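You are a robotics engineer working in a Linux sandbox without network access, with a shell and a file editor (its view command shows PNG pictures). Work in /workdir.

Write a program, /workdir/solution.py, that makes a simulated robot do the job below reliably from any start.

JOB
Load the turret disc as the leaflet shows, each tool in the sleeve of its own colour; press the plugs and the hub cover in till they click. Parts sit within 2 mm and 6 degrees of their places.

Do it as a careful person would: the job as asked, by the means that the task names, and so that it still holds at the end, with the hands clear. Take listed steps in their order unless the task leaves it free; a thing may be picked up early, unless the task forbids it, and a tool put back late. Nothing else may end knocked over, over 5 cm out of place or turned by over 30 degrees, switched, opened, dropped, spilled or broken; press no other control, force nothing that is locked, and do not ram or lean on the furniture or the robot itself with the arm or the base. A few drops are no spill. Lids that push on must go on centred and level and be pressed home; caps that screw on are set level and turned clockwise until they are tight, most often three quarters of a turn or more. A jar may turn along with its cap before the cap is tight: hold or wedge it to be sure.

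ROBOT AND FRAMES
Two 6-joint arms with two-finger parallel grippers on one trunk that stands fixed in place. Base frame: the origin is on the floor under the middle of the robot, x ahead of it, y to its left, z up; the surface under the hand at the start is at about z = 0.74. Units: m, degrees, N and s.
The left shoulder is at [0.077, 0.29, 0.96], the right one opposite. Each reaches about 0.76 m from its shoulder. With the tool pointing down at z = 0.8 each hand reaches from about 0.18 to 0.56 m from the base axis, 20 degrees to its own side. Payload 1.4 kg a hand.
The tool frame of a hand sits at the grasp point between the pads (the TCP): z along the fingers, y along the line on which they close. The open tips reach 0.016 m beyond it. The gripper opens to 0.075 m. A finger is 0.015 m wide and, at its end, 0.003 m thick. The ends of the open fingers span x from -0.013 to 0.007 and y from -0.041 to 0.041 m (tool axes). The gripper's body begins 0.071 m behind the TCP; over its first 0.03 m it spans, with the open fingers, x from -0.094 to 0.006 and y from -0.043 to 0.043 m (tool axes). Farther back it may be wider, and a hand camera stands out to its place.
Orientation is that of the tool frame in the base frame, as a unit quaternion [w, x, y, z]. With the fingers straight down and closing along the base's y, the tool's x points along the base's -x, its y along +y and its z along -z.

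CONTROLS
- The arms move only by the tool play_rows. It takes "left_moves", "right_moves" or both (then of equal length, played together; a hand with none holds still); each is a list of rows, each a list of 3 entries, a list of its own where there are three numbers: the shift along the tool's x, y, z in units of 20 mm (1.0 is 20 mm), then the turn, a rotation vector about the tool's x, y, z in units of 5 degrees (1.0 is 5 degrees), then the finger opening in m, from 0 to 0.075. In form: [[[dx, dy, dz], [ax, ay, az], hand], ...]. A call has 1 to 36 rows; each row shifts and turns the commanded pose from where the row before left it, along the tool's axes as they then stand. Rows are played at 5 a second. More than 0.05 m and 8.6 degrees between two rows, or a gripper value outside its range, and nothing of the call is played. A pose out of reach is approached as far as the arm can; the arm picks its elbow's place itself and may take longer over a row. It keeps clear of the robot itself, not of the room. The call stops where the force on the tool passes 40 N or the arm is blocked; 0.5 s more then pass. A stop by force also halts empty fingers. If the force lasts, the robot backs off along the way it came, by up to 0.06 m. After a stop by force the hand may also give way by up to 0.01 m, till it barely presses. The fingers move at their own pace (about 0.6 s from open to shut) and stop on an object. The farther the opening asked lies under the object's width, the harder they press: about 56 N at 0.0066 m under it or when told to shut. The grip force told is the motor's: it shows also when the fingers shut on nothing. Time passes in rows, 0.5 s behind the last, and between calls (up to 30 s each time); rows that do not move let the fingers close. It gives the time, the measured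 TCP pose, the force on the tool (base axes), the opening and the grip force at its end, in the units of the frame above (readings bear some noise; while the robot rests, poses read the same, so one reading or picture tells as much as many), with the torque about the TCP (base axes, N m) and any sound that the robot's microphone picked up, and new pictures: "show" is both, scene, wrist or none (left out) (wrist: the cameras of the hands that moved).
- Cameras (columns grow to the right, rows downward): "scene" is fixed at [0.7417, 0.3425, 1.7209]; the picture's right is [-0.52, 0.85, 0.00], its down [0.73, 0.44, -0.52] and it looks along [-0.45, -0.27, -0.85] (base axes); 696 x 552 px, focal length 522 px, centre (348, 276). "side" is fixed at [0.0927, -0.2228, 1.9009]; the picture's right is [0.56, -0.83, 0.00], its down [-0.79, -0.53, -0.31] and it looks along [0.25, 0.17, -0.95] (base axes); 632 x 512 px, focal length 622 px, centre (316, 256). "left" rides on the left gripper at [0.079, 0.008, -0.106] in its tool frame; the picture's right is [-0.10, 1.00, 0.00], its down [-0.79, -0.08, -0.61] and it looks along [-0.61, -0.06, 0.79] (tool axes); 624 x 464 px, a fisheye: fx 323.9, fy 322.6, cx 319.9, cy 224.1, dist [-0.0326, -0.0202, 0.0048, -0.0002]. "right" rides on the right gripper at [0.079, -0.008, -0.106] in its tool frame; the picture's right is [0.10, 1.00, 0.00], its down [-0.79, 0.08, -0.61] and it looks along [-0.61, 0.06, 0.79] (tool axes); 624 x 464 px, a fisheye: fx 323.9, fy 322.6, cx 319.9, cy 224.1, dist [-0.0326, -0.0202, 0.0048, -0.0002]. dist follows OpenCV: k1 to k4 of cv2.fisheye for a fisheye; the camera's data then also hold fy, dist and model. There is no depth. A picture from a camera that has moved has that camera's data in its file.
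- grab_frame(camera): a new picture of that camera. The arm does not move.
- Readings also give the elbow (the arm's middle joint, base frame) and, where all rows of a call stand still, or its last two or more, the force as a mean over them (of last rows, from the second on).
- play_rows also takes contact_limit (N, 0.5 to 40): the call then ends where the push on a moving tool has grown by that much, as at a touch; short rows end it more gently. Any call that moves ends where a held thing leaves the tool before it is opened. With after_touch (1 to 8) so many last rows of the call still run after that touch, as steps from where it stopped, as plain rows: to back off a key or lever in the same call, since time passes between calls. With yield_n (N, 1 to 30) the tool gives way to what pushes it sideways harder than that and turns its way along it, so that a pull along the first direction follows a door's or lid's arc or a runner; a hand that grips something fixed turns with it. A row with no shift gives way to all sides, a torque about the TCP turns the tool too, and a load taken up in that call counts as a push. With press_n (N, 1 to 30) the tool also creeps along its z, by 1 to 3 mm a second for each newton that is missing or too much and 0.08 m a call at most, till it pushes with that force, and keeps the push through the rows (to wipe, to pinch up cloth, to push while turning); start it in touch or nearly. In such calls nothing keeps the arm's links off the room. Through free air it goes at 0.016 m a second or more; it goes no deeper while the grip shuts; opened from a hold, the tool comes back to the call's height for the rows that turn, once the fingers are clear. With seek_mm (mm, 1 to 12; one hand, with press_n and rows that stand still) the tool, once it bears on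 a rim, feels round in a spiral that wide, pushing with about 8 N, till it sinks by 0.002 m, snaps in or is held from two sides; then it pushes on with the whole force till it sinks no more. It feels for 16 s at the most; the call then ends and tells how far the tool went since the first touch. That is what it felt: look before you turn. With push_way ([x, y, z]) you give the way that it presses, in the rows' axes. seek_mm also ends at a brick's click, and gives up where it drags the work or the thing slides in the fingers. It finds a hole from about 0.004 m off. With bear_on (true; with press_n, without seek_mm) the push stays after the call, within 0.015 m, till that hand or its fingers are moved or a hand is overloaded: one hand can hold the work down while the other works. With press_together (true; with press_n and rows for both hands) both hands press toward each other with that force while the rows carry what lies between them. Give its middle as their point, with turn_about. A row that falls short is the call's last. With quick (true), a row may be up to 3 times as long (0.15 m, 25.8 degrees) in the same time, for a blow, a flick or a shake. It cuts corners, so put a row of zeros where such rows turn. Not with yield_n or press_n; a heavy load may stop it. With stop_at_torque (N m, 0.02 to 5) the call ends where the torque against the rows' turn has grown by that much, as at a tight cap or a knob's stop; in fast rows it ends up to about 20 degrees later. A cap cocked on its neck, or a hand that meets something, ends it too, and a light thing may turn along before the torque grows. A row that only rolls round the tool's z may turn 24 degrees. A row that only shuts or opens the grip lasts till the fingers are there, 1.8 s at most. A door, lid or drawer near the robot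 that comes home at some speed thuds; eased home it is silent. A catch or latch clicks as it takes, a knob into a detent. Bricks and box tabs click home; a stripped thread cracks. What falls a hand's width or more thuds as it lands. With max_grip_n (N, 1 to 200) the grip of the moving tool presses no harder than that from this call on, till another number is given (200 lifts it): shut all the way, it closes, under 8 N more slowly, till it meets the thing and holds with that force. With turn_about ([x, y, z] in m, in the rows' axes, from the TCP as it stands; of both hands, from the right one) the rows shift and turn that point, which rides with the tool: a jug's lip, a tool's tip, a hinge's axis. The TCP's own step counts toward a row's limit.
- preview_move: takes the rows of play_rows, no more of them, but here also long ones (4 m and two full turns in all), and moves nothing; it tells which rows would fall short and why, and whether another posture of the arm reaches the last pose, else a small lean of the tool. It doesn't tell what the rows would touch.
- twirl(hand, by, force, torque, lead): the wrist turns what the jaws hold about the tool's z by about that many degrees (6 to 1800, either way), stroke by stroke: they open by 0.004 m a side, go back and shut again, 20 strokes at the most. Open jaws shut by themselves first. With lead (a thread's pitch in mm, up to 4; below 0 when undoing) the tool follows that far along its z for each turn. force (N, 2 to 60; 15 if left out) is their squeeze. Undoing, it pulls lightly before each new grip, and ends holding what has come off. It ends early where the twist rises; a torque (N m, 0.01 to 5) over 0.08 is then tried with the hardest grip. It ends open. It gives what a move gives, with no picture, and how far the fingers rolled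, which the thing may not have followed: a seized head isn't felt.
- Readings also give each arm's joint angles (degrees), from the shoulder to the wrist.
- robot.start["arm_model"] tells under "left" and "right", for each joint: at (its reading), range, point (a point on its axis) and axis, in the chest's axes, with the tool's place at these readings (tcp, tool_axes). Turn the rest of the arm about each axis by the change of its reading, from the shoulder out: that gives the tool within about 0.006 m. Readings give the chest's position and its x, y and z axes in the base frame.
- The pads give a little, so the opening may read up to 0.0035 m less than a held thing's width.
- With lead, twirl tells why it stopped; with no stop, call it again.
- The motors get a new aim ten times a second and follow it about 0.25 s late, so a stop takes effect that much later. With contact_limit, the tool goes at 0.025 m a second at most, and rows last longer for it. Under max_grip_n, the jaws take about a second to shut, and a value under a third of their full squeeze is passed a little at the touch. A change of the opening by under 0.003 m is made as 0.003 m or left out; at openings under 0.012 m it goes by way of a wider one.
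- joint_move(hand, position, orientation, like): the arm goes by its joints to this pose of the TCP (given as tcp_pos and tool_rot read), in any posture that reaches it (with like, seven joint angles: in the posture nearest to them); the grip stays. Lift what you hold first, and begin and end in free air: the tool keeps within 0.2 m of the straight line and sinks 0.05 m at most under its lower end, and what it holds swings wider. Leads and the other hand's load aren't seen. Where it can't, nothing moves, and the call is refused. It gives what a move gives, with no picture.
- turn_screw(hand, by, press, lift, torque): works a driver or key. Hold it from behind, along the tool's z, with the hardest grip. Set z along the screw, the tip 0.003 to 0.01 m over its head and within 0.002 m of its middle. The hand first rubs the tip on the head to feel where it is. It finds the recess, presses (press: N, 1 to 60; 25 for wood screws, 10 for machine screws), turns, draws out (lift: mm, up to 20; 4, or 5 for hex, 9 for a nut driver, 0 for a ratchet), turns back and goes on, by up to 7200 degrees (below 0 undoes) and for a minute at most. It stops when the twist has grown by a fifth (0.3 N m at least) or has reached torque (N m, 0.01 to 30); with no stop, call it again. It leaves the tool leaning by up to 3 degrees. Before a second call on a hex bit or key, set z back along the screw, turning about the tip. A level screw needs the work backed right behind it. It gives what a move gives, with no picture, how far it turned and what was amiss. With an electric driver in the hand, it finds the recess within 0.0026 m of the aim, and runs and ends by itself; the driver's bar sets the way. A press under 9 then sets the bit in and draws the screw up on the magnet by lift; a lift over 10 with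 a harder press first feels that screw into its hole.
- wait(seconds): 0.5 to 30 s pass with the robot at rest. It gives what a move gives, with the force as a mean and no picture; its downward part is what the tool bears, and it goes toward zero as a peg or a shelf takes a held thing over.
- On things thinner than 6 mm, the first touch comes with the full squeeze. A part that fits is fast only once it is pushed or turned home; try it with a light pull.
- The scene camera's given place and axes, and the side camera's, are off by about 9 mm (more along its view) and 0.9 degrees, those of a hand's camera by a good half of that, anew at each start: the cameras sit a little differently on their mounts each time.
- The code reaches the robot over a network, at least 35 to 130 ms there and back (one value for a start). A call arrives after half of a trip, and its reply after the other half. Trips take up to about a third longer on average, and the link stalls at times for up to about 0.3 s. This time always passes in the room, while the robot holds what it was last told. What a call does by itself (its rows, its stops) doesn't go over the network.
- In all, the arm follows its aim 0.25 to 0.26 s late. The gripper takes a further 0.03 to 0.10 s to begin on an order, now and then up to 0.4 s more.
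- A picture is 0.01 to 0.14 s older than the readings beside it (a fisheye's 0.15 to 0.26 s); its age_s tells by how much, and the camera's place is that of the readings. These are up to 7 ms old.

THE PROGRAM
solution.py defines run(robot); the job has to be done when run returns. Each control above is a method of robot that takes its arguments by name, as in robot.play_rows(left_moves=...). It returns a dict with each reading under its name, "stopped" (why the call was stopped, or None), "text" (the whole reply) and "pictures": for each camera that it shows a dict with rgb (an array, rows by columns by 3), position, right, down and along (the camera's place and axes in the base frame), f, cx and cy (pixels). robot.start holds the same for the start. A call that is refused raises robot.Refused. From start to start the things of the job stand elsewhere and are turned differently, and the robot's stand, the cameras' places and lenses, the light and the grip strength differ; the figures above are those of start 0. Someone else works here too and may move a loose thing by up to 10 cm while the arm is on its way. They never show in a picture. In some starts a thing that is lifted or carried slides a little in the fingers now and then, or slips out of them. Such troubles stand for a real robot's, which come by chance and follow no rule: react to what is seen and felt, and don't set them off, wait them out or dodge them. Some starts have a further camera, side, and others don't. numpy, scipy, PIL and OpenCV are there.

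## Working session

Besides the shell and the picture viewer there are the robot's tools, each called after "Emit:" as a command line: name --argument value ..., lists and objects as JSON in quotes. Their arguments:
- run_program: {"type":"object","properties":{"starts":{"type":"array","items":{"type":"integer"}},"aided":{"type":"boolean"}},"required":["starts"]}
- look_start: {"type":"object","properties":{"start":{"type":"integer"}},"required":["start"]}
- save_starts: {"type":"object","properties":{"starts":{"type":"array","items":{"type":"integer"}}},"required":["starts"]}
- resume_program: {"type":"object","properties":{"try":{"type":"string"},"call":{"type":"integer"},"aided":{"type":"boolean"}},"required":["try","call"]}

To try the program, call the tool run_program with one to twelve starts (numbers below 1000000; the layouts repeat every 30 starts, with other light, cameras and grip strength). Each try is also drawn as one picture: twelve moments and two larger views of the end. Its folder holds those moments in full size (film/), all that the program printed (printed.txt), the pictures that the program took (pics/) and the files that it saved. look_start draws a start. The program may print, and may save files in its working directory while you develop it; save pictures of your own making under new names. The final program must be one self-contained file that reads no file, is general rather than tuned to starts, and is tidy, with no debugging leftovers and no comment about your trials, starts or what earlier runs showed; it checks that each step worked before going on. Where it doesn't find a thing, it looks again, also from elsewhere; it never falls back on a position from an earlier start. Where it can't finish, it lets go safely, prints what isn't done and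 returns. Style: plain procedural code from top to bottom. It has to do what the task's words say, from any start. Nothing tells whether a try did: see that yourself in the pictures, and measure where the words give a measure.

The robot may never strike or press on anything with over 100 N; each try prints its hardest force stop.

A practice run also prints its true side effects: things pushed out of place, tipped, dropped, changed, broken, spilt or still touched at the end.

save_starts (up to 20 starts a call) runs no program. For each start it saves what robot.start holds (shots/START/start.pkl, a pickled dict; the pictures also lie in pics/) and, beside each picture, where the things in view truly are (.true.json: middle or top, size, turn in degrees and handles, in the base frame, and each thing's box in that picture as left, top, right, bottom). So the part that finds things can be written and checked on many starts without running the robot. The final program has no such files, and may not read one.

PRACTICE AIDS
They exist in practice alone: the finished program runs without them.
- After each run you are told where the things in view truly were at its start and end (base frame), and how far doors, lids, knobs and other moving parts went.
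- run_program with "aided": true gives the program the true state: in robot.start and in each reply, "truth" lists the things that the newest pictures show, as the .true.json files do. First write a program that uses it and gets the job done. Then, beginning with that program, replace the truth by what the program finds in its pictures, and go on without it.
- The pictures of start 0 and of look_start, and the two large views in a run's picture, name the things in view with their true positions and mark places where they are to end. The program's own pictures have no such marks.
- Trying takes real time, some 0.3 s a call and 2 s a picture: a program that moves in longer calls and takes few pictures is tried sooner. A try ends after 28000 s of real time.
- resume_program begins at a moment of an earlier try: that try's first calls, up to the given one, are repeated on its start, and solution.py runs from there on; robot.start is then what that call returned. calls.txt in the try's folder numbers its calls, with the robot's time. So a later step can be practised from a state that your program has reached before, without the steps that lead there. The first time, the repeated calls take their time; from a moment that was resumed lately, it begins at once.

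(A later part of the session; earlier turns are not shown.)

```bash
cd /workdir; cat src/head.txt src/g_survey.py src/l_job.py
```

```text
"""Loads the turret disc as the leaflet shows: hub cover, plugs, holders, sleeves, tools.

The hands' cameras look round, and solid models of the things are fitted to the pictures. The disc serves as the
reference by which the arms' errors are learnt. Each part is then seen again, taken, measured in the fingers, dipped
into its bore, slid home or pressed till it clicks, and measured in its seat. A part that has been moved or has
slipped is searched for; one that has fallen over is stood up, and one that is out of reach is first shoved nearer.

All that is known is kept in plain dicts:
  job    the robot, both arms, the disc, the fixtures and the parts
  arm    its model, its readings and command, its learnt errors, the part that it holds and the grip on that
  thing  a name, a shape and a pose in the base frame
  view   a picture with the pose of its camera and of the hand in it
  plan   an arm, a part, a grasp in the part's axes and a goal
"""


# ---------------------------------------------------------------- looking round

# Tool poses about an arm's foot: azimuth, radius, height, turn and lean.
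PARKED = (45, 0.26, 1.02, 0, 0)
ROUND = ((48, 0.27, 1.0, 0, -4), (22, 0.26, 1.0, -12, -5), (-10, 0.25, 1.0, 0, -6), (-45, 0.28, 1.0, 0, -3), (-52, 0.43, 0.96, 20, 12),
         (-28, 0.42, 0.96, -35, 10), (-12, 0.42, 0.96, 5, 11), (15, 0.42, 0.96, 0, 10), (42, 0.42, 0.96, 0, 10))
SECOND_ROUND = tuple((azimuth, 0.3, height, 0, lean) for height, lean in ((0.98, 0), (1.05, 15)) for azimuth in (-55, -40, -25, -10))


def seen_in(arm, reply):
    return make_view(arm, reply["pictures"][arm["hand"]])


def look_round(job, stops):
    """Takes each hand's camera through these stops, while the other hand is parked."""
    views = []
    for arm in job["arms"]:
        views += [seen_in(arm, swing(job, arm, [joints_for(arm, round_foot(arm, *stop))], True)) for stop in stops]
        swing(job, arm, [joints_for(arm, round_foot(arm, *PARKED))])
    return views


def first_look(job):
    views = [seen_in(arm, job["robot"].start) for arm in job["arms"]]
    for arm in job["arms"]:
        swing(job, arm, [joints_for(arm, round_foot(arm, *PARKED))])
    return views + look_round(job, ROUND)


def table_bounds(job):
    corners = carry(job["disc"]["pose"], SHAPES["table"]["corners"])
    return corners.min(0)[:2], corners.max(0)[:2]


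def learn_room(job, views):
    """Calibrates the arms on the disc and finds what stands fixed; tells whether the disc was there."""
    for arm in job["arms"]:
        own = [view for view in views if view["arm"] is arm]
        balance_colours(own)
        note_fingers(own[:4])
        arm["fixes"] = []
    discs = [disc for disc in map(spot_disc, views) if disc]
    if not all(arm["fixes"] for arm in job["arms"]):
        return False
    job["disc"] = discs[len(discs) // 2]
    calibrate(job)
    for view in views:
        place_view(view, modelled_tool(view["arm"], view["joints"], view["slack"], view["arm"]["tune"]))
    job["fixtures"] = room_round(job["disc"]["pose"])
    find_platform(job, views)
    find_fixtures(job, views, *table_bounds(job))
    return True


# ---------------------------------------------------------------- the job

# The leaflet's steps, with the stations counted from 0; within each step the far stations come first.
STEPS = ([("cover", None)] + [("plug", station) for station in (5, 2, 7)] + [("holder", station) for station in (4, 3, 1, 6, 0)]
         + [(LABELS[station] + " sleeve", station) for station in (4, 3, 1, 6, 0)]
         + [(LABELS[station] + " tool", station) for station in (4, 6, 3, 0, 1)])


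def choose_plan(job, parts, seat=None):
    """The best plan that the robot allows for taking one of these parts to a seat, or else just aside; None if there is none."""
    for _ in range(40):
        plans = [plan_aside(job, part) if seat is None else plan_carry(job, part, seat) for part in parts]
        plan = min(plans, key=lambda plan: plan["cost"], default=None)
        if not plan or np.isinf(plan["cost"]):
            return None
        opening = opening_for(plan["part"], plan["gap"])
        if all(is_allowed(job, plan["arm"], place @ plan["grasp"], opening) for place in (plan["part"]["pose"], plan["goal"])):
            return plan
        note("  not allowed", describe(plan))  #dev
        refuse(plan)


def choose_shove(job, name):
    """The best shove that the robot allows for any loose part of this name, or None."""
    for plan in [plan for part in loose(job, name) for plan in plan_shoves(job, part)]:
        start = plan["part"]["pose"] @ plan["grasp"]
        if all(is_allowed(job, plan["arm"], pose(length * plan["way"]) @ start, 0.0) for length in (0, SHOVE)):
            return plan


def recover(job, arm):
    """Opens a hand whose part has slipped out or has caught on something, and searches for the part."""
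    part = arm["held"]
    part["pose"], arm["held"] = held_pose(arm), None
    job["dropped"].append(part["name"])
    set_opening(job, arm, opening_for(part, GAPS[1]))
    lose(job, part)


def empty_hand(job, arm):
    try:
        if arm["held"]:
            put_aside(job, arm)
    except Dropped:
        recover(job, arm)


def carry_out(job, plan):
    """Follows a plan; tells whether its part is home afterwards."""
    arm = plan["arm"]
    try:
        if not pick(job, plan):
            return False
        if not plan["staged"]:
            return put_in(job, arm, plan["goal"])
        set_down(job, arm, plan["goal"])
    except Dropped:
        recover(job, arm)
    except job["robot"].Refused:
        note("REFUSED")  #dev
        refuse(plan)
        empty_hand(job, arm)
    return False


def fetch_early(job):
    """Stands aside the parts behind the disc that could not be reached when their turn comes."""
    for _ in range(3):
        near = [part for part in loose(job) if distance(part["pose"], job["disc"]["pose"]) < 0.23]
        plan = choose_plan(job, [part for part in near if gets_shut_in(job, part)])
        if not plan:
            break
        note("EARLY", plan["part"]["name"], describe(plan))  #dev
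        carry_out(job, plan)


def next_plan(job, name, seat):
    """A plan for a part of this name or, where that is hard, for one that stands in its way; None if there is neither."""
    plan = choose_plan(job, loose(job, name), seat)
    if plan and plan["cost"] < 16:
        return plan
    hindrances = [thing for part in loose(job, name) for thing in in_the_way(job, part, seat, plan["cost"] if plan else np.inf)]
    note("  in the way", [thing["name"] for thing in hindrances], describe(plan) if plan else "")  #dev
    return choose_plan(job, hindrances) or plan


def do_step(job, name, station):
    """Brings a part of this name home at a station; tells whether it is."""
    job["step"], seat, searches = (name, station), seat_of(job, name, station), 0
    fetch_early(job)
    for _ in range(20):
        plan = next_plan(job, name, seat)
        note("PLAN", plan["part"]["name"] if plan else name, station, describe(plan) if plan else "NONE")  #dev
        if plan:
            if carry_out(job, plan):
                plan["part"].update(done=True, pose=plan["goal"])
                return True
            continue
        plan = choose_shove(job, name)
        note("SHOVE", describe_shove(plan) if plan else "NONE")  #dev
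        if plan:
            shove(job, plan)
        elif searches < 2:
            searches, doubtful = searches + 1, loose(job, name)
            for part in doubtful:
                forget(job, part)
            search(job, (doubtful[0]["pose"] if doubtful else seat)[:3, 3])
        else:
            break
    return False


def survey(robot):
    """Looks round till the disc is found, then finds the parts. Returns what is known, or None if there is no disc."""
    arms = [start_arm(robot.start, hand) for hand in HANDS]
    job = dict(robot=robot, arms=arms, parts=[], doubted=[], dropped=[], step=None, clicked=False)
    job["views"] = first_look(job)
    if not learn_room(job, job["views"]):
        job["views"] += look_round(job, SECOND_ROUND)
        if not learn_room(job, job["views"]):
            return None
    find_parts(job, job["views"], *table_bounds(job))
    note("missing", missing_parts(job))  #dev
    return job


def clear_away(job):
    """Empties and parks both hands."""
    for clear, arm in product((empty_hand, park), job["arms"]):
        try:
            clear(job, arm)
        except (Dropped, ValueError, job["robot"].Refused) as error:
            print(f"The {arm['hand']} hand could not be cleared away: {error!r}")


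def try_step(job, name, station):
    """Tells whether a step worked; if it breaks off, the hands are cleared."""
    try:
        return do_step(job, name, station)
    except (Dropped, ValueError, job["robot"].Refused) as error:
        import traceback; note("Stopped", traceback.format_exc())  #dev
        print(f"The step with the {name} broke off: {error!r}")
        clear_away(job)
        return False


def run(robot):
    """Takes the leaflet's steps in order. A part that fails gets a second turn, and no step begins before the last is whole."""
    job, steps = survey(robot), list(STEPS)
    if not job:
        print("Nothing is done: the turret disc was not found.")
        return
    for kind in SEAT_HEIGHTS:
        for step in [step for step in steps if step[0].endswith(kind)] * 2:
            if step in steps and try_step(job, *step):
                steps.remove(step)
        if any(name.endswith(kind) for name, _ in steps):
            break
    clear_away(job)
    print("Not done: " + ", ".join(name for name, _ in steps) if steps else "The turret disc is loaded.")
```

```bash
cd /workdir; cat src/k_handle.py
```

```text
# ---------------------------------------------------------------- taking and setting down

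def refuse(plan):
    """Rules a plan's grasp out for as long as the part stays where it is."""
    plan["part"].setdefault("refused", np.zeros((2, len(LEANS), len(FACINGS))))[plan["choice"]] = np.inf


def opening_for(part, gap):
    return min(WIDEST, hold_of(part)["width"] + 2 * gap)


def over(part, grasp, spare=0.008):
    """A grasp's tool pose, raised till the fingertips pass over the part."""
    tool = part["pose"] @ grasp
    return raised(tool, heights(part["pose"], part["shape"]["corners"]).max() - heights(tool, FINGERTIP).min() + spare)


def is_still_there(job, plan, reply):
    """Tells from a picture taken on the way whether a plan's part and its neighbours are in place; else searches for them."""
    arm, part = plan["arm"], plan["part"]
    if reply["short"]:
        arm["barred"].append(part["pose"] @ plan["grasp"])
        return False
    view = observe(job, arm, reply)
    if confirm(job, part, [view]):
        gone = moved_away(job, view)
    else:
        gone = [part]
        arm["barred"].append(part["pose"] @ plan["grasp"])
    if gone:
        lose(job, gone[0])
    return not gone


def come_over(job, plan, opening):
    """Brings the hand over a plan's part, looking from high and from low; tells whether all is as planned."""
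    arm, part = plan["arm"], plan["part"]
    if not is_still_there(job, plan, travel(job, arm, over(part, plan["grasp"]), True, opening)):
        return False
    arm["opening"] = opening
    return is_still_there(job, plan, glide(job, arm, over(part, plan["grasp"]), True))


def come_down(job, plan):
    """Lowers the hand to a plan's pose at its part; tells whether it got there."""
    arm, tool = plan["arm"], plan["part"]["pose"] @ plan["grasp"]
    steer(job, arm, over(plan["part"], plan["grasp"]), within=0.0015)
    short = glide(job, arm, raised(tool, 0.001), pace=0.3)["short"]
    note("  down", mm(miss(arm, tool, PAD)))  #dev
    return not short and np.linalg.norm(steer(job, arm, tool, within=0.0012)) < 0.005


def shove(job, plan):
    """Pushes a part a little way along, and finds it again."""
    arm, part = plan["arm"], plan["part"]
    if come_over(job, plan, 0.0):
        start = part["pose"] @ plan["grasp"]
        arm["barred"].append(start)
        for length in (SHOVE, SHOVE - 0.006) if come_down(job, plan) else ():
            glide(job, arm, pose(length * plan["way"]) @ start, pace=0.12)
            note("  shoved", mm(tool_now(arm)[:3, 3] - start[:3, 3]))  #dev
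        lose(job, part)


def has_wrong_end(job, plan):
    """A fallen plug looks alike either way up, but its stem is thinner than its knob."""
    has_stem, wants_stem = plan["arm"]["width"] < 0.0195, abs(LEANS[plan["choice"][1]]) > np.pi / 2
    return plan["part"]["kind"] == "plug" and "plug" in job["dropped"] and has_stem != wants_stem


def pick(job, plan):
    """Takes the planned part and lifts it free; tells whether that worked."""
    arm, part, grasp, opening = plan["arm"], plan["part"], plan["grasp"], opening_for(plan["part"], plan["gap"])
    if not come_over(job, plan, opening):
        return False
    if come_down(job, plan):
        set_opening(job, arm, 0)
    tool = part["pose"] @ grasp  #dev
    note("  shut", mm(miss(arm, tool, PAD)), "width %.1f" % (arm["width"] * 1000))  #dev
    if abs(arm["width"] + 0.001 - hold_of(part)["width"]) > 0.005:
        set_opening(job, arm, opening)
        refuse(plan)
        return False
    if has_wrong_end(job, plan):
        set_opening(job, arm, opening)
        note("  WRONG END")  #dev
        part["pose"] = upside_down(part)
        return False
    grip = squared(inverse(tool_now(arm)) @ part["pose"], inverse(grasp))
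    arm.update(held=part, held_width=arm["width"], source=part["pose"], taken=grip, grip=grip)
    arm["first"] = grip  #dev
    part.pop("refused", None)
    step_clear(job, arm)
    glide(job, arm, raised(tool_now(arm), lift_of(part)), pace=0.3)
    return True


def held_pose(arm):
    return tool_now(arm) @ arm["grip"]


def holding(arm, place):
    """The tool pose that holds the part at this pose."""
    return place @ inverse(arm["grip"])


def let_go(job, arm, place):
    """Opens the hand with the part at this pose and draws back; returns a view of the part."""
    part = arm["held"]
    arm["trail"] = np.zeros(6)
    glide(job, arm, holding(arm, place))
    arm["held"], part["pose"] = None, place
    set_opening(job, arm, opening_for(part, GAPS[1]))
    return observe(job, arm, glide(job, arm, over(part, inverse(arm["grip"]), 0.018), True, 0.3))


def bring(job, arm, place):
    """Carries the held part to a pose, checking on the way how it sits in the fingers."""
    check_grip(job, arm, observe(job, arm, travel(job, arm, holding(arm, place), True)))
    glide(job, arm, holding(arm, raised(place, 0.005)))
    arm["trail"] = arm["command"] - arm["joints"]
    check_grip(job, arm, observe(job, arm, glide(job, arm, holding(arm, place), True)))


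def set_down(job, arm, place):
    """Puts the held part on a free spot of the table."""
    part = arm["held"]
    bring(job, arm, raised(place, 0.005))
    steer(job, arm, holding(arm, raised(place, 0.005)), arm["grip"][:3, 3], 0.0015)
    glide(job, arm, holding(arm, raised(place, -0.004)), pace=0.15)
    if not confirm(job, part, [let_go(job, arm, pose(above(arm, place) * [1, 1, 0]) @ place)]):
        lose(job, part)


def put_aside(job, arm):
    """Stands the held part on the free spot that is easiest to reach with the present grip, or else puts it back."""
    maps = relief(others(job, arm["held"]))
    places = np.concatenate([spot @ spin(2, FACINGS) for spot in free_spots(job, maps, 14)])
    q = readings_for(arm, holding(arm, places))
    level = clearance(maps, hand_points(arm, q, holding(arm, places), arm["width"] + 2 * GAPS[0]))
    ease = np.minimum(joint_room(arm, q) / (5 * DEG), level) - np.nan_to_num(np.abs(q[:, 4:]).sum(1)) / 4
    set_down(job, arm, places[ease.argmax()] if ease.max() > 2.5 else arm["source"])


# ---------------------------------------------------------------- putting in

HOVER = 0.004
# The offsets from a bore's middle at which a part is dipped, one after another.
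PROBES = np.r_[np.zeros((2, 3)), 0.001 * ring(4), np.zeros((1, 3)), 0.0018 * ring(5, 0.6)]


def above(arm, goal):
    """Where the held part's foot is from its goal."""
    return (held_pose(arm) - goal)[:3, 3]


def has_sunk(arm, goal, by):
    """Whether the held part's foot is so deep in its bore."""
    return above(arm, goal)[2] < hold_of(arm["held"])["depth"] - by and np.linalg.norm(above(arm, goal)[:2]) < 0.009


def find_bore(job, arm, goal):
    """Dips the held part at its bore till its foot is in; tells whether it is."""
    depth, bias = hold_of(arm["held"])["depth"], np.zeros(3)
    for probe in PROBES:
        rim = pose(bias + probe + depth * UP) @ goal
        if np.linalg.norm(steer(job, arm, holding(arm, raised(rim, HOVER)), arm["grip"][:3, 3]) * [1, 1, 0.5]) > 0.005:
            note("  BLOCKED", mm(above(arm, rim)))  #dev
            return False
        before = above(arm, rim)  #dev
        glide(job, arm, holding(arm, raised(rim, -0.01)), pace=0.15)
        note("  dip", mm(before), mm(above(arm, goal) - depth * UP))  #dev
        if has_sunk(arm, goal, 0.0035):
            return True
        touch = pose(held_pose(arm)[:3, 3], goal[:3, :3])
        push(job, arm, [touch], 10)
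        note("  push", mm(above(arm, goal) - depth * UP))  #dev
        if has_sunk(arm, goal, 0.0045):
            return True
        check_grip(job, arm, observe(job, arm, push(job, arm, [touch], 4, True)))
        note("  seen", mm(above(arm, goal) - depth * UP))  #dev
        if has_sunk(arm, goal, 0.003):
            return True
        bias = np.clip(bias - 0.5 * (above(arm, goal) - probe) * [1, 1, 0], -0.002, 0.002)
        glide(job, arm, holding(arm, raised(rim, HOVER + 0.003)))
    return False


def rocking(arm, goal, height, size):
    """Poses at a height over its goal that rock and twist the held part about the middle of what is in the bore."""
    middle = pose([0, 0, (hold_of(arm["held"])["depth"] - height) / 2])
    turns = np.r_[ring(8) * 1.5 + ring(8)[:, 1:2] * 3 * UP, np.zeros((1, 3))] * size * DEG
    return raised(goal, height) @ middle @ from_six(np.c_[0 * turns, turns]) @ inverse(middle)


def slide_home(job, arm, goal):
    """Lowers a part that is in its bore; where it sticks, it is rocked under a light push."""
    glide(job, arm, holding(arm, raised(goal, -0.005)), pace=0.25)
    for size in (1, 1.7, 2.5):
        note("  slide", mm(above(arm, goal)))  #dev
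        if above(arm, goal)[2] < 0.002:
            break
        push(job, arm, rocking(arm, goal, above(arm, goal)[2] - 0.002, size), 3 + 3 * size)
        glide(job, arm, holding(arm, raised(goal, -0.005)), pace=0.25)
    return has_sunk(arm, goal, 0.012)


def press_home(job, arm, goal):
    """Presses the held part harder and harder till it clicks, and rocks it in between in case it is wedged."""
    for force, size in ((14, 0), (22, 0), (30, 0), (26, 1.7), (32, 2.5), (38, 0), (46, 0)):
        if not job["clicked"]:
            push(job, arm, rocking(arm, goal, 0, size), force)
            note("  press", force, mm(above(arm, goal)), job["clicked"])  #dev
    return job["clicked"]


def is_seated(job, part, view, goal):
    """Measures a part that was let go in its bore."""
    trials = []
    for place in (goal, part["pose"]):
        trial = dict(part, pose=place)
        for reach, spread in ((16, 0.006), (4, 0.002)):
            twist = 3 * DEG if part["kind"] == "holder" else 1e-4
            result = fit([trial], [view], others(job, part), [0.0005, 0.0005, spread, 0.5 * DEG, 0.5 * DEG, twist], reach)
        trials.append((result["share"], trial["pose"]))
    share, part["pose"] = max(trials, key=lambda trial: trial[0])
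    off = to_six(inverse(goal) @ part["pose"])
    note("  seated?", mm(off[:3]), deg(off[3:]), "%.2f" % share, "%.2f" % agreement(part, [view], others(job, part))[0])  #dev
    return share > 0.38 and np.abs(off[:3]).max() < 0.003 and np.abs(off[3:]).max() < 5 * DEG


def put_in(job, arm, goal):
    """Puts the held part in its seat and lets go of it; tells whether it is home. A part that will not go in is put aside."""
    part, depth = arm["held"], hold_of(arm["held"])["depth"]
    for _ in range(2):
        bring(job, arm, raised(goal, depth + HOVER))
        job["clicked"] = False
        if find_bore(job, arm, goal) and (press_home if part["kind"] in PUSH_FITS else slide_home)(job, arm, goal):
            view = let_go(job, arm, raised(goal, 0 if job["clicked"] else max(0, above(arm, goal)[2])))
            return is_seated(job, part, view, goal)
        arm["trail"] = np.zeros(6)
        glide(job, arm, raised(tool_now(arm), 0.015 + max(0, depth - above(arm, goal)[2])), pace=0.3)
    put_aside(job, arm)
    lose(job, part)
    return False
```

```bash
cd /workdir; cat src/h_plan.py
```

```text
# ---------------------------------------------------------------- choosing grasps

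LEANS, FACINGS = np.arange(-172, 183, 6) * DEG, np.arange(24) * 15 * DEG
PAD = np.array([0.0, 0.0, 0.011])
# In mm: how wide a part is where it is held, how deep it goes into its seat,
# and at what height on it the fingertips end when they come from its top and from its foot.
HOLDS = {"cover": (54, 8, 13, 17), "plug": (22, 12, 17, 10), "holder": (44, 36, 43, 60), "sleeve": (32, 26, 27.5, 34),
         "white tool": (28, 37, 57, 73), "orange tool": (28, 37, 57, 73), "green tool": (14, 37, 48, 55),
         "red tool": (10, 37, 48, 55), "blue tool": (12, 37, 50, 55)}
PUSH_FITS = ("plug", "cover")
# The room left between each open finger and the part, where there is space and where there is little.
GAPS = (0.008, 0.0045)
NEAREST_SPOT = 0.2
# The cost of a pose by how many of the margins it keeps.
TIGHTNESS = np.array([np.inf, 16, 8, 3, 1, 0.3, 0])
FINGERTIP = np.array([corner for corner in FINGERS[1]["solids"][0]["corners"] if corner[2] > 0 and corner[1] == 0])


def hold_of(part):
    return dict(zip(("width", "depth", "from top", "from foot"), np.array(HOLDS.get(part["name"]) or HOLDS[part["kind"]]) / 1000))


def lift_of(part):
    """How far a part must rise to be free of the table or of a bore."""
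    return 0.012 + hold_of(part)["depth"] * (part["pose"][2, 3] > TABLE + 0.002 and slant(part["pose"]) < 0.5)


def heights(places, points):
    return carry(places, points)[..., 2]


def grasps(part, place):
    """Tool poses round a part at a place, by their lean and facing in the part's axes; the fingertips stay off its support."""
    tools, hold = tool_pose((0, 0, 0), FACINGS, LEANS[:, None]) @ pose(-PAD), hold_of(part)
    tips = heights(tools, FINGERTIP)
    from_top = np.abs(LEANS[:, None]) < np.pi / 2
    tools = place @ raised(tools, np.where(from_top, hold["from top"] - tips.min(-1), hold["from foot"] - tips.max(-1)))
    lowest = heights(place, part["shape"]["corners"]).min() + 0.002
    return raised(tools, np.maximum(0, lowest - heights(tools, FINGERTIP).min(-1)))


def trouble(job, maps, part, place, gap, lift, care):
    """By arm, lean and facing, how awkward it is to hold the part at this place with the fingers so far open and to rise from there."""
    tools, costs = grasps(part, place), np.full((2, len(LEANS), len(FACINGS)), np.inf)
    lean = np.arccos(np.clip(-tools[..., 2, 2], -1, 1))
    usable = (lean < 66 * DEG) & (np.abs(tools[..., 2, 1]) < 0.3)
    habit = care * (lean / (22 * DEG)) ** 2 + ((lean * np.sign(tools[..., 2, 0]) + 12 * DEG) / (32 * DEG)) ** 2
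    habit += 15 * np.abs(tools[..., 2, 1])
    tools, habit, width = tools[usable], habit[usable], hold_of(part)["width"]
    for arm, cost in zip(job["arms"], costs):
        q = readings_for(arm, tools)
        room = np.minimum(joint_room(arm, q), joint_room(arm, readings_for(arm, raised(tools, lift))))
        fits = room > 3 * DEG
        level = np.zeros(room.shape, int)
        level[fits] = clearance(maps, hand_points(arm, q[fits], tools[fits], width, width + 2 * gap))
        posture = (q[..., 4] / (40 * DEG)) ** 2 + (q[..., 5] / (130 * DEG)) ** 2 + 3 * np.exp(-room / (5 * DEG))
        posture += care * 3 * np.exp((STRAIGHTEST - q[..., 2]) / (10 * DEG))
        cost[usable] = np.where(fits, TIGHTNESS[level] + habit + posture, np.inf)
    return costs


def face_on(part, costs):
    """Rules out the facings that would take a square holder by its edges."""
    return np.where((np.arange(len(FACINGS)) % 6 > 0) & (part["kind"] == "holder"), np.inf, costs)


def pairings(part, here, there):
    """Adds the costs at both ends of a carry, by arm, lean, facing and the turn given to the part on the way."""
    index = np.arange(len(FACINGS))
    return face_on(part, here)[..., None] + there[..., (index[:, None] + index) % len(index)]


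def cheapest(job, part, total, goal, gaps, staged):
    """The plan with the least of these costs. A staged plan ends on the table, any other in the part's seat."""
    arm, lean, facing, turn = np.unravel_index(total.argmin(), total.shape)
    grasp = inverse(part["pose"]) @ grasps(part, part["pose"])[lean, facing]
    return dict(cost=total.min(), part=part, arm=job["arms"][arm], grasp=grasp, gap=gaps[arm, lean, facing],
                goal=goal @ spin(2, FACINGS[turn]), staged=staged, choice=(arm, lean, facing))


def is_hidden(arm, maps, place, tools):
    """For each tool pose, whether something stands between the hand's camera and a place."""
    eyes = (tools @ arm["mount"])[..., None, :3, 3]
    return clearance(maps, place + np.linspace(0.2, 1, 20)[:, None] * (eyes - place)) < 3


def picking_costs(job, maps, part):
    """The costs of taking a part from where it is, and the finger gaps that go with them."""
    costs = np.array([trouble(job, maps, part, part["pose"], gap, lift_of(part), 0.3) + k for k, gap in enumerate(GAPS)])
    blind = np.array([is_hidden(arm, maps, middle_of(part), raised(grasps(part, part["pose"]), 0.02)) for arm in job["arms"]])
    return costs.min(0) + 3 * blind + part.get("refused", 0), np.array(GAPS)[costs.argmin(0)]


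def free_spots(job, maps, count, wanted=0.07):
    """Roomy places on the table, spread out and best near the robot."""
    places = np.dstack([*np.mgrid[:MAP_SIZE[0], :MAP_SIZE[1]], 0 * maps[..., 0]]) * CELL + [*MAP_CORNER, TABLE]
    table, platform = job["fixtures"][:2]
    free = (maps[..., 0] < TABLE + 0.001) & is_over(table, places) & (carry(inverse(platform["pose"]), places)[..., 0] > NEAREST_SPOT)
    room, places = cv2.distanceTransform(free.astype(np.uint8), cv2.DIST_L2, 5)[::5, ::5] * CELL, places[::5, ::5]
    away = np.linalg.norm(places - job["disc"]["pose"][:3, 3] + [0.1, 0, 0], axis=2)
    worth, spots = np.where(room > 0.032, np.minimum(room, wanted) - 0.15 * away, -9), []
    while len(spots) < count and worth.max() > -9:
        spots.append(places[np.unravel_index(worth.argmax(), worth.shape)])
        worth[np.linalg.norm(places - spots[-1], axis=2) < 0.05] = -9
    return [pose(spot) for spot in spots]


def tipped(part, spot, heading_, tilt):
    """The pose in which a part touches the table at this tilt, with its middle over a spot."""
    turn = spin(2, heading_) @ spin(1, tilt) @ pose(-part["shape"]["middle"])
    return spot @ raised(turn, -heights(turn, part["shape"]["corners"]).min())


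def laying_tilts(part):
    """The tilt at which a fallen part lies best, and those at which it may be let go. A plug also rests on its knob's rim."""
    if part["kind"] == "plug":
        return 55 * DEG, [tilt * DEG for tilt in (55, 70, 133) if (tilt - 15) * DEG < slant(part["pose"])]
    return 88 * DEG, [max(slant(part["pose"]) - 68 * DEG, min(slant(part["pose"]), 88 * DEG))]


def plan_carry(job, part, seat):
    """The best way to bring a part to its seat: at once or, where that is much easier, by way of a free spot on the table.

    A fallen part that cannot be stood up from where it is, is first laid down so that it can."""
    maps = relief([thing for thing in everything(job) if thing is not part])
    here, gaps = picking_costs(job, maps, part)
    there = trouble(job, maps, part, seat, GAPS[1], hold_of(part)["depth"] + 0.015, 2.5 if part["kind"] in PUSH_FITS else 1)
    there[:, np.abs(LEANS) > np.pi / 2] = np.inf
    turns = 1 if part["kind"] == "holder" else len(FACINGS)
    plans = [cheapest(job, part, pairings(part, here, there)[..., :turns], seat, gaps, False)]
    detour = 15 if hold_of(part)["width"] < 0.015 else 3
    for spot in free_spots(job, maps, 14) if not plans[0]["cost"] < here.min() + there.min() + detour + 1 else ():
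        midway = trouble(job, maps, part, spot, GAPS[0], 0.012, 0.3)
        onward = [pairings(part, np.roll(midway, -k, -1), there)[..., :turns].min() for k in range(len(FACINGS))]
        plans.append(cheapest(job, part, pairings(part, here, midway) + onward + detour, spot, gaps, True))
    if slant(part["pose"]) > 30 * DEG and not min(plan["cost"] for plan in plans) < 25:
        lying, tilts = laying_tilts(part)
        for spot, angle in product(free_spots(job, maps, 8, 0.1), FACINGS[::2]):
            flat = trouble(job, maps, part, tipped(part, spot, angle, lying), GAPS[0], 0.012, 0.3)
            onward = 25 + (flat.min((0, 2)) + np.where(np.abs(LEANS) < 45 * DEG, np.abs(LEANS) / (10 * DEG), np.inf)).min()
            for k, tilt in enumerate(tilts) if np.isfinite(onward) else ():
                place = tipped(part, spot, angle, tilt)
                total = pairings(part, here, trouble(job, maps, part, place, GAPS[0], 0.012, 0.3)) + onward + 8 * k
                plans.append(cheapest(job, part, total, place, gaps, True))
    return min(plans, key=lambda plan: plan["cost"])


def plan_aside(job, part):
    """The best way to stand a part on a free spot well away from where it is."""
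    maps = relief(others(job, part))
    here, gaps = picking_costs(job, maps, part)
    spots = [spot for spot in free_spots(job, maps, 14) if distance(spot, part["pose"]) > 0.1]
    return min((cheapest(job, part, pairings(part, here, trouble(job, maps, part, spot, GAPS[0], 0.012, 0.3)), spot, gaps, True)
                for spot in spots), key=lambda plan: plan["cost"])


def gets_shut_in(job, part):
    """Whether a part near the disc will be hard to take once the parts that go in before it are seated."""
    last = max(k for k, (name, _) in enumerate(STEPS) if name == part["name"])
    seated = [make_thing(name, seat_of(job, name, station)) for name, station in STEPS[:last]]
    now, later = (face_on(part, picking_costs(job, relief(others(job, part) + extra), part)[0]).min() for extra in ([], seated))
    return later > max(12, now + 5)


def in_the_way(job, part, seat, cost):
    """The fewest loose parts without which a part could be brought to its seat at much less than this cost."""
    def cost_without(things):
        return plan_carry(dict(job, parts=without(job["parts"], things)), part, seat)["cost"]

    def nearness(thing):
        return min(distance(thing["pose"], place) for place in (part["pose"], seat))

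    near = sorted((thing for thing in without(loose(job), [part]) if nearness(thing) < 0.16), key=nearness)
    least = cost_without(near)
    for thing in near[::-1] if least + 10 < cost else ():
        if cost_without(without(near, [thing])) < least + 4:
            near = without(near, [thing])
    return near if least + 10 < cost else []


# ---------------------------------------------------------------- shoving a part out of a place where it cannot be grasped

SHOVE = 0.035
SHOVE_LEANS = np.r_[-34, -24, -14, -6:64:4][:, None] * DEG
ATTITUDES = (tool_pose((0, 0, 0), np.arange(-45, 46, 15)[:, None, None] * DEG, SHOVE_LEANS)
             @ spin(2, np.arange(-100, 101, 25) * DEG) @ pose([0, 0, -0.0155]))


def shove_ways(job, maps, part):
    """The straight ways along which a part is free to slide, each with the cost of the place that it leads to, cheapest first."""
    ground, ways = cv2.erode(maps[..., 0], np.ones((3, 3))), []
    for way in ring(24):
        shifts, least = np.arange(14)[:, None] * 0.01 * way, np.inf
        points = carry(pose(shifts) @ part["pose"], part["shape"]["points"])
        caught = (under(ground, points) > points[..., 2] + 0.003).sum(1)
        free = np.r_[(caught > caught[0]) | ~is_over(job["fixtures"][0], points + 0.04 * way).all(1), True].argmax()
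        for shift in shifts[3:free:2]:
            place = pose(shift) @ part["pose"]
            cost = min(50, trouble(job, maps, part, place, GAPS[0], 0.012, 0.3).min()) + 70 * np.linalg.norm(shift)
            cost += 90 * min(np.linalg.norm((place[:3, 3] - arm["base"])[:2]) for arm in job["arms"])
            ways += [(cost, shift)] if cost < least - 2 else []
            least = min(least, cost)
    return sorted(ways, key=lambda way: way[0])


def shoves_along(arm, maps, own, shift, tip):
    """The two best poses from which an arm can push a part through a whole shift, with its shut tips aimed at a point."""
    way, tools = unit(shift), pose(tip) @ spin(2, np.arctan2(*(tip - arm["base"])[1::-1])) @ ATTITUDES
    tools = raised(tools, tip[2] - heights(tools, FINGERTIP).min(-1))
    fits = joint_room(arm, readings_for(arm, tools)) > 0
    tools, backs = tools[fits & ((fits & (SHOVE_LEANS > -10 * DEG)).cumsum(1) < 5)], np.arange(0.009, 0.07, 0.003)
    points = hand_points(arm, readings_for(arm, tools), tools, 0.0)
    fingers = points[:, :2 * len(FINGER_SKIN):3]
    clear = np.array([(under(own, fingers - back * way) < fingers[..., 2]).all(1) for back in backs])
    shifts = (np.arange(0, np.linalg.norm(shift) + 0.02, 0.018)[:, None] - backs[clear.argmax(0)])[..., None] * way
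    room = joint_room(arm, readings_for(arm, raised(pose(shifts) @ tools, np.array([0, 0.015])[:, None, None]))).min((0, 1))
    fits = np.nonzero(clear.any(0) & (room > 3 * DEG))[0]
    costs = TIGHTNESS[clearance(maps, points[fits] + shifts[:, fits, None]).min(0)] + 100 * backs[clear.argmax(0)[fits]]
    costs += 4 * np.exp(-room[fits] / (8 * DEG))
    return [(costs[k], pose(shifts[0, fits[k]]) @ tools[fits[k]]) for k in np.argsort(costs)[:2] if np.isfinite(costs[k])]


def plan_shoves(job, part):
    """Ways to push a part a little toward a better place, cheapest first. It is best pushed low down and at its middle."""
    maps, own, plans = relief(others(job, part)), relief([part])[..., 3], []
    middle, levels = carry(part["pose"], part["shape"]["balance"]), heights(part["pose"], part["shape"]["corners"])
    low = levels.min() + np.clip(middle[2] - levels.min() - 0.006, 0.003, 0.01)
    for worth, shift in shove_ways(job, maps, part):
        for height, aside, extra in ((0, 0, 0), (0.4, 0, 3), (0, 1, 3), (0, -1, 3), (0.4, 1, 6), (0.4, -1, 6), (0.65, 0, 7)):
            tip = np.r_[middle[:2], low + height * (levels.max() - low)] + 0.006 * aside * np.cross(UP, unit(shift))
            for arm in job["arms"] if all(worth + extra + 3 < plan["cost"] for plan in plans) else ():
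                plans += [dict(cost=worth + extra + cost, part=part, arm=arm, grasp=inverse(part["pose"]) @ tool, way=unit(shift))
                          for cost, tool in shoves_along(arm, maps, own, shift, tip)]
    return sorted(plans, key=lambda plan: plan["cost"])
```

```bash
cd /workdir; cat src/j_look.py src/i_move.py
```

```text
# ---------------------------------------------------------------- looking closely

def observe(job, arm, reply, afresh=False):
    """Corrects the hand's pose by the known things in a reply's picture, and returns the view."""
    view, held = seen_in(arm, reply), arm["held"]
    at_disc = distance(view["tool"], job["disc"]["pose"]) < 0.115
    marks = [job["disc"]] + [part for part in job["parts"] if part is not held and (part["done"] or not at_disc)]
    marks += [thing for thing in job["fixtures"] if thing["kind"] == "rack" and not at_disc]
    if held:
        held["pose"] = view["tool"] @ arm["grip"]
    moved = [dict(mark) for mark in marks]
    shift, reach = (0.004, 18) if afresh else (0.002, 9)
    result = fit(moved, [view], others(job, *marks), [shift] * 3 + [0.4 * DEG] * 3, reach, pose(view["tool"][:3, 3]))
    correction = marks[0]["pose"] @ inverse(moved[0]["pose"])
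    note("  observe", mm(carry(correction, view["tool"][:3, 3]) - view["tool"][:3, 3]), deg(to_six(correction)[3:]), "%.2f %.0f" % (result["share"], result["amount"]))  #dev
    if result["share"] < 0.5 and not afresh:
        arm["nudge"] = np.eye(4)
        return observe(job, arm, play(job, arm, [arm["command"]], True), True)
    if result["share"] > 0.35:
        arm["nudge"] = correction @ arm["nudge"]
    return keep_view(job, place_view(view, tool_now(arm)))  #dev
    return place_view(view, tool_now(arm))


def presence(job, part, views):
    """How well a part's colours show at its place, and how much of it is in sure sight, clear of the platform's edge."""
    return agreement(part, views, others(job, part) + [make_thing("platform", job["fixtures"][1]["pose"] @ pose([0.008, 0, 0]))])


def confirm(job, part, views):
    """Refits a loose part to these pictures; tells whether it is there, as far as they show its place."""
    if presence(job, part, views)[1] < 0.2:
        note("  confirm", part["name"], "HIDDEN") if len(views) == 1 else 0  #dev
        return True
    trial = settle(dict(part), views, others(job, part), 12, 0.9)
    note("  confirm", part["name"], mm((trial["pose"] - part["pose"])[:3, 3]), "%.2f %.2f" % (trial["colours"], trial["share"])) if len(views) == 1 or trial["rating"] < 0.8 else 0  #dev
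    there = trial["colours"] > -0.1 and trial["share"] > 0.43
    if there:
        part["pose"] = trial["pose"]
    return there


def moved_away(job, view):
    """The loose parts near the hand whose places are plainly empty, leaving out those that were doubted before."""
    near = [part for part in loose(job) if distance(part["pose"], view["tool"]) < 0.17 and part["name"] not in job["doubted"]]
    gone = [part for part in near for colours, seen in [presence(job, part, [view])] if colours < -0.55 and seen > 0.4]
    job["doubted"] += [part["name"] for part in gone]
    return gone


def squared(grip, nominal):
    """The pads centre a part and square it, but leave it free to slide and to pivot between them."""
    shift = to_six(pose(-PAD) @ grip @ inverse(nominal) @ pose(PAD))
    return pose(PAD) @ from_six(shift * [1, 0, 1, 0, 1, 0]) @ pose(-PAD) @ nominal


def fit_in_hand(job, arm, view, grip, slide, pivot, reach):
    """Fits the held part to a picture, beginning from a grip; returns a rating and the grip found."""
    trial, scene = dict(arm["held"], pose=view["tool"] @ grip), others(job, arm["held"])
    along = trial["pose"][:3, 2]
    across = unit(np.cross(view["tool"][:3, 1], along))
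    frame = pose(carry(view["tool"], PAD), np.stack([across, np.cross(along, across), along], 1))
    for width in (reach, 4):
        result = fit([trial], [view], scene, [0.0012, 0.0004, slide, 0.4 * DEG, pivot * DEG, 0.4 * DEG], width, frame)
    return result["share"] + agreement(trial, [view], scene)[0] / 3, inverse(view["tool"]) @ trial["pose"]


def check_grip(job, arm, view):
    """Measures how the part sits in the fingers, where it may have slid down or pivoted."""
    part = arm["held"]
    rating, arm["grip"] = fit_in_hand(job, arm, view, arm["taken"], 0.0012, 1.5, 6)
    first = rating  #dev
    if rating < 0.75:
        slides = np.arange(0, part["shape"]["corners"][:, 2].max() - hold_of(part)["from top"], 0.006)
        trials = [fit_in_hand(job, arm, view, arm["taken"] @ pose(-slide * UP), 0.003, 5, 16) for slide in slides]
        better, grip = max(trials, key=lambda trial: trial[0])
        if better > rating + 0.1:
            rating, arm["grip"], arm["taken"] = better, grip, grip  #dev
            arm["grip"] = arm["taken"] = grip
    part["pose"] = view["tool"] @ arm["grip"]
    d = to_six(pose(-PAD) @ arm["grip"] @ inverse(arm["first"]) @ pose(PAD)); note("  grip", mm(d[:3]), deg(d[3:]), "%.2f" % first, "SLID %.2f" % rating if rating != first else "")  #dev


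def forget(job, part):
    note("LOST", part["name"]); mark_lost(job)  #dev
    job["parts"] = without(job["parts"], [part])


# ---------------------------------------------------------------- searching

# The one tool whose outline is the same either way up.
REAMER = "green tool"
VANTAGES = (tool_pose((0, 0, 0), FACINGS[:, None, None], np.arange(-15, 61, 15)[:, None] * DEG)
            @ pose(np.outer(np.arange(0.1, 0.33, 0.025), [-0.1, 0, -1]))).reshape(-1, 4, 4)


def look_from(job, vantage):
    return observe(job, vantage["arm"], travel(job, vantage["arm"], vantage["tool"], True, WIDEST))


def vantages(job, place, part):
    """Three poses from which the hands' cameras see a place, or the part there, from near by and from different sides."""
    maps, tools, options, chosen = relief(others(job, part)), pose(place) @ VANTAGES, [], []
    for arm in job["arms"]:
        q, eyes = readings_for(arm, tools), (tools @ arm["mount"])[:, :3, 3] - place
        fits = (joint_room(arm, q) > 5 * DEG) & (arm["side"] * tools[:, 1, 3] > -0.08)
        fits[fits] = cruise_room(arm, np.maximum(maps, LOWEST_CRUISE), q[fits], WIDEST) == len(MARGINS)
        costs = np.linalg.norm(eyes, axis=1) + 0.2 * is_hidden(arm, maps, place, tools) + 0.02 * (q[:, 4:] ** 2).sum(1)
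        options += [dict(arm=arm, tool=tools[k], way=unit(eyes[k]), cost=costs[k]) for k in np.nonzero(fits)[0]]

    def cost(option):
        sameness = sum(np.exp(6 * (option["way"] @ each["way"] - 1)) for each in chosen)
        return option["cost"] + 0.25 * sameness + 0.04 * sum(option["arm"] is not each["arm"] for each in chosen)

    while options and len(chosen) < 3:
        chosen.append(min(options, key=cost))
    return chosen


def look_closely(job, views, place, part=None):
    """Adds close pictures of a place to these, and searches there anew."""
    note("  closely", mm(place), part["name"] if part else "")  #dev
    views += [dict(look_from(job, vantage), aim=place) for vantage in vantages(job, place, part)]
    job["parts"] = without(job["parts"], [part])
    known = loose(job)
    find_parts(job, views, place[:2] - 0.09, place[:2] + 0.09)
    for reamer in without(loose(job, REAMER), known):
        note("  streaks %.2f %.2f" % tuple(streakiness(each, views[-3:]) for each in (reamer["pose"], upside_down(reamer))))  #dev
        if not any(np.linalg.norm(socket[:3, 3] - reamer["pose"][:3, 3]) < 0.003 for socket in sockets(job, REAMER)):
            reamer["pose"] = max(reamer["pose"], upside_down(reamer), key=lambda each: streakiness(each, views[-3:]))


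def follow_up(job, views, places, count):
    """While a part is missing, looks closely at so many of these places as have not been looked at closely yet."""
    for place in places:
        if count and missing_parts(job) and all(np.linalg.norm((view["aim"] - place)[:2]) > 0.04 for view in views if "aim" in view):
            look_closely(job, views, place)
            count -= 1


def blind_spots(job, place):
    """The places behind the disc and the racks, nearest to this one first."""
    spots = list(carry(job["disc"]["pose"], 0.15 * ring(7, 0.0)[[0, 1, -1]]))
    spots += [middle_of(thing) + [0.09, 0, 0] for thing in job["fixtures"] if thing["kind"] == "rack"]
    return sorted((np.r_[spot[:2], TABLE + 0.015] for spot in spots), key=lambda spot: np.linalg.norm(spot - place))


def recheck(job, views, low, high):
    """Brings the known things of a region up to date with new pictures."""
    find_fixtures(job, views, low - 0.1, high + 0.1)
    for part in loose(job):
        near = nearest_views(views, middle_of(part), 4) if is_within(middle_of(part), low, high) else []
        if near and not confirm(job, part, near):
            forget(job, part)


def search(job, place):
    """Takes new pictures, first round a place and then everywhere, till all the loose parts are known again.

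    What is found fallen, fits poorly or may be upside down is looked at closely, and so are weak signs of what is missing."""
    views, near = [], nearest_views(job["views"], place, 5)
    for olds, low, high in ((near, place[:2] - 0.2, place[:2] + 0.2), (without(job["views"], near), *table_bounds(job))):
        views += [look_from(job, old) for old in sorted(olds, key=lambda view: view["arm"]["parked"])]
        recheck(job, views, low, high)
        known = loose(job)
        signs = find_parts(job, views, low, high)
        for part in without(loose(job), known):
            if fits_poorly(part) or slant(part["pose"]) > 0.01 or part["name"] == REAMER:
                look_closely(job, views, middle_of(part), part)
        follow_up(job, views, signs, 2)
        note("  missing", missing_parts(job))  #dev
        if not missing_parts(job):
            return
    follow_up(job, views, [np.r_[place[:2], TABLE + 0.03]] + blind_spots(job, place), 6)


def lose(job, part):
    forget(job, part)
    search(job, part["pose"][:3, 3])


# ---------------------------------------------------------------- getting about

RISES = np.arange(0, 0.3, 0.02)
LOWEST_CRUISE = TABLE + 0.1


def cruise_room(arm, maps, q, opening):
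    """How many margins the hand and its load keep at these joint readings, with height to spare for sagging and sliding."""
    tools = modelled_tool(arm, q, 0, arm["tune"])
    points = [hand_points(arm, q, tools, max(arm["width"], opening))]
    if arm["held"]:
        points.append(carry(tools @ arm["grip"], arm["held"]["shape"]["corners"]) - 0.02 * UP)
    return clearance(maps, np.concatenate(points, -2) - 0.015 * UP)


def column(arm, maps, tool, opening):
    """Joint readings from a pose straight up as far as the arm goes, and the index from which the hand is clear of all things."""
    q = leaning_readings(arm, raised(tool, RISES), 3 * DEG)
    q = q[:np.r_[np.isnan(q[:, 0]), True].argmax()] if not np.isnan(q[0, 0]) else arm["joints"][None]
    return q, min(len(q) - 1, np.r_[cruise_room(arm, maps, q, opening) == len(MARGINS), True].argmax())


def drawn_in(arm, q):
    """Joint readings that hold the hand high and near the arm's foot, in the same direction as these."""
    return joints_for(arm, round_foot(arm, arm["side"] * q[0] / DEG, 0.3, 1.04, 0, 10))


def step_clear(job, arm):
    """Takes a small step away from what stands close beside the hand or its load, so that neither catches on rising."""
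    tool, steps = tool_now(arm), np.concatenate([np.zeros((1, 3)), 0.005 * ring(8), 0.01 * ring(12)]) + 0.002 * UP
    points = [hand_points(arm, arm["joints"], tool, arm["width"])]
    if arm["held"]:
        points.append(carry(tool @ arm["grip"], arm["held"]["shape"]["corners"]) + 0.004 * UP)
    best = np.minimum(clearance(relief(others(job, arm["held"])), np.concatenate(points) + steps[:, None]), 4).argmax()
    if best:
        note("  way out", mm(steps[best]))  #dev
        glide(job, arm, pose(steps[best]) @ tool, pace=0.2)


def travel(job, arm, tool, picture=False, opening=0.0, spare=0.0):
    """Takes the hand straight up, then across by the lowest clear way, to a clear height over a pose; higher if it is blocked.

    Once they are clear, the fingers open at least so far."""
    make_way(job, arm)
    maps, opening = np.maximum(relief(others(job, arm["held"])), LOWEST_CRUISE) + spare, max(opening, arm["opening"])
    up, first = column(arm, maps, tool_now(arm), opening)
    arm.update(nudge=np.eye(4), trail=np.zeros(6), parked=False)
    down, last = column(arm, maps, tool, opening)
    ways = [(up[:first + k + 1], [], down[last:last + k + 1][::-1]) for k in range(8)]
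    ways += [(up[:first + 3], [drawn_in(arm, up[0]), drawn_in(arm, down[0])], down[last:last + 3][::-1])]

    def room(way):
        stops = [way[0][-1], *way[1], way[2][0]]
        between = np.concatenate([np.linspace(a, b, 30)[1:-1] for a, b in zip(stops[:-1], stops[1:])])
        return cruise_room(arm, maps, between, opening).min()

    rise, across, sink = next((way for way in ways if room(way) == len(MARGINS)), None) or max(ways[::-1], key=room)
    note("travel", arm["hand"], len(rise), len(across), len(sink), room((rise, across, sink)))  #dev
    reply = swing(job, arm, rise[1:], pace=0.6) if len(rise) > 1 else dict(short=False, stopped=None)
    if reply["stopped"] and spare and arm["held"]:
        raise Dropped
    if spare or not reply["short"]:
        arm["opening"] = opening
        reply = swing(job, arm, [*across, *sink], picture)
        arm["trail"] = arm["command"] - arm["joints"]
    if spare or not reply["short"]:
        return reply
    step_clear(job, arm)
    return travel(job, arm, tool, picture, opening, 0.06)


def park(job, arm):
    if not arm["parked"]:
        travel(job, arm, round_foot(arm, *PARKED))
        arm["parked"] = True


def make_way(job, arm):
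    park(job, job["arms"][arm is job["arms"][0]])


def glide(job, arm, tool, picture=False, pace=0.4):
    """Moves the tool straight to a pose, allowing for how the arm trails its command."""
    start = tool_now(arm)
    shift, turn = tool[:3, 3] - start[:3, 3], to_six(inverse(start) @ tool)[3:]
    share = np.linspace(0, 1, 2 + int(np.linalg.norm(shift) / 0.012))[1:, None]
    tools = pose(share * shift) @ start @ from_six(share * np.r_[0, 0, 0, turn])
    return swing(job, arm, leaning_readings(arm, tools) + arm["trail"], picture, pace)


def miss(arm, tool, point):
    """How far a point that rides with the tool is from where it would be at this pose."""
    return carry(tool_now(arm), point) - carry(tool, point)


def steer(job, arm, tool, point=PAD, within=0.0006):
    """Corrects what is left between the tool and a pose near by; returns what is then still left."""
    first = miss(arm, tool, point)
    for turn in range(3):
        arm["trail"], left = arm["command"] - arm["joints"], miss(arm, tool, point)
        blocked = turn > 1 and np.linalg.norm(left) > 0.006 and left @ first > 0
        if blocked or np.linalg.norm(left * [1, 1, within / 0.0015]) < within or glide(job, arm, tool)["short"]:
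            break
    return miss(arm, tool, point)


def push(job, arm, places, force, picture=False):
    """Bears straight down on the held part with a force, while aiming it at these poses in turn."""
    offsets = push_offsets(arm, arm["joints"], carry(forward(arm, arm["joints"]), arm["grip"][:3, 3]))
    return swing(job, arm, readings_for(arm, np.array(places) @ inverse(arm["grip"])) + force * offsets, picture, 0.35)


def is_allowed(job, arm, tool, opening):
    """Whether the hand may come down to a pose: none like it has been barred, and the robot lets it."""
    if any(np.linalg.norm(to_six(inverse(barred) @ tool) * [1, 1, 1, 0.04, 0.04, 0.04]) < 0.012 for barred in arm["barred"]):
        return False
    make_way(job, arm)
    q = leaning_readings(arm, raised(pose([-0.001, 0, 0]) @ tool, np.array([0.04, -0.001])))
    path = np.concatenate([np.linspace(arm["command"], q[0], 7)[1:], q[1:]])
    last_row_short = f" {len(path)} (row"
    return not np.isnan(path).any() and last_row_short not in job["robot"].preview_move(**rows_along(arm, path, opening))["text"]
```

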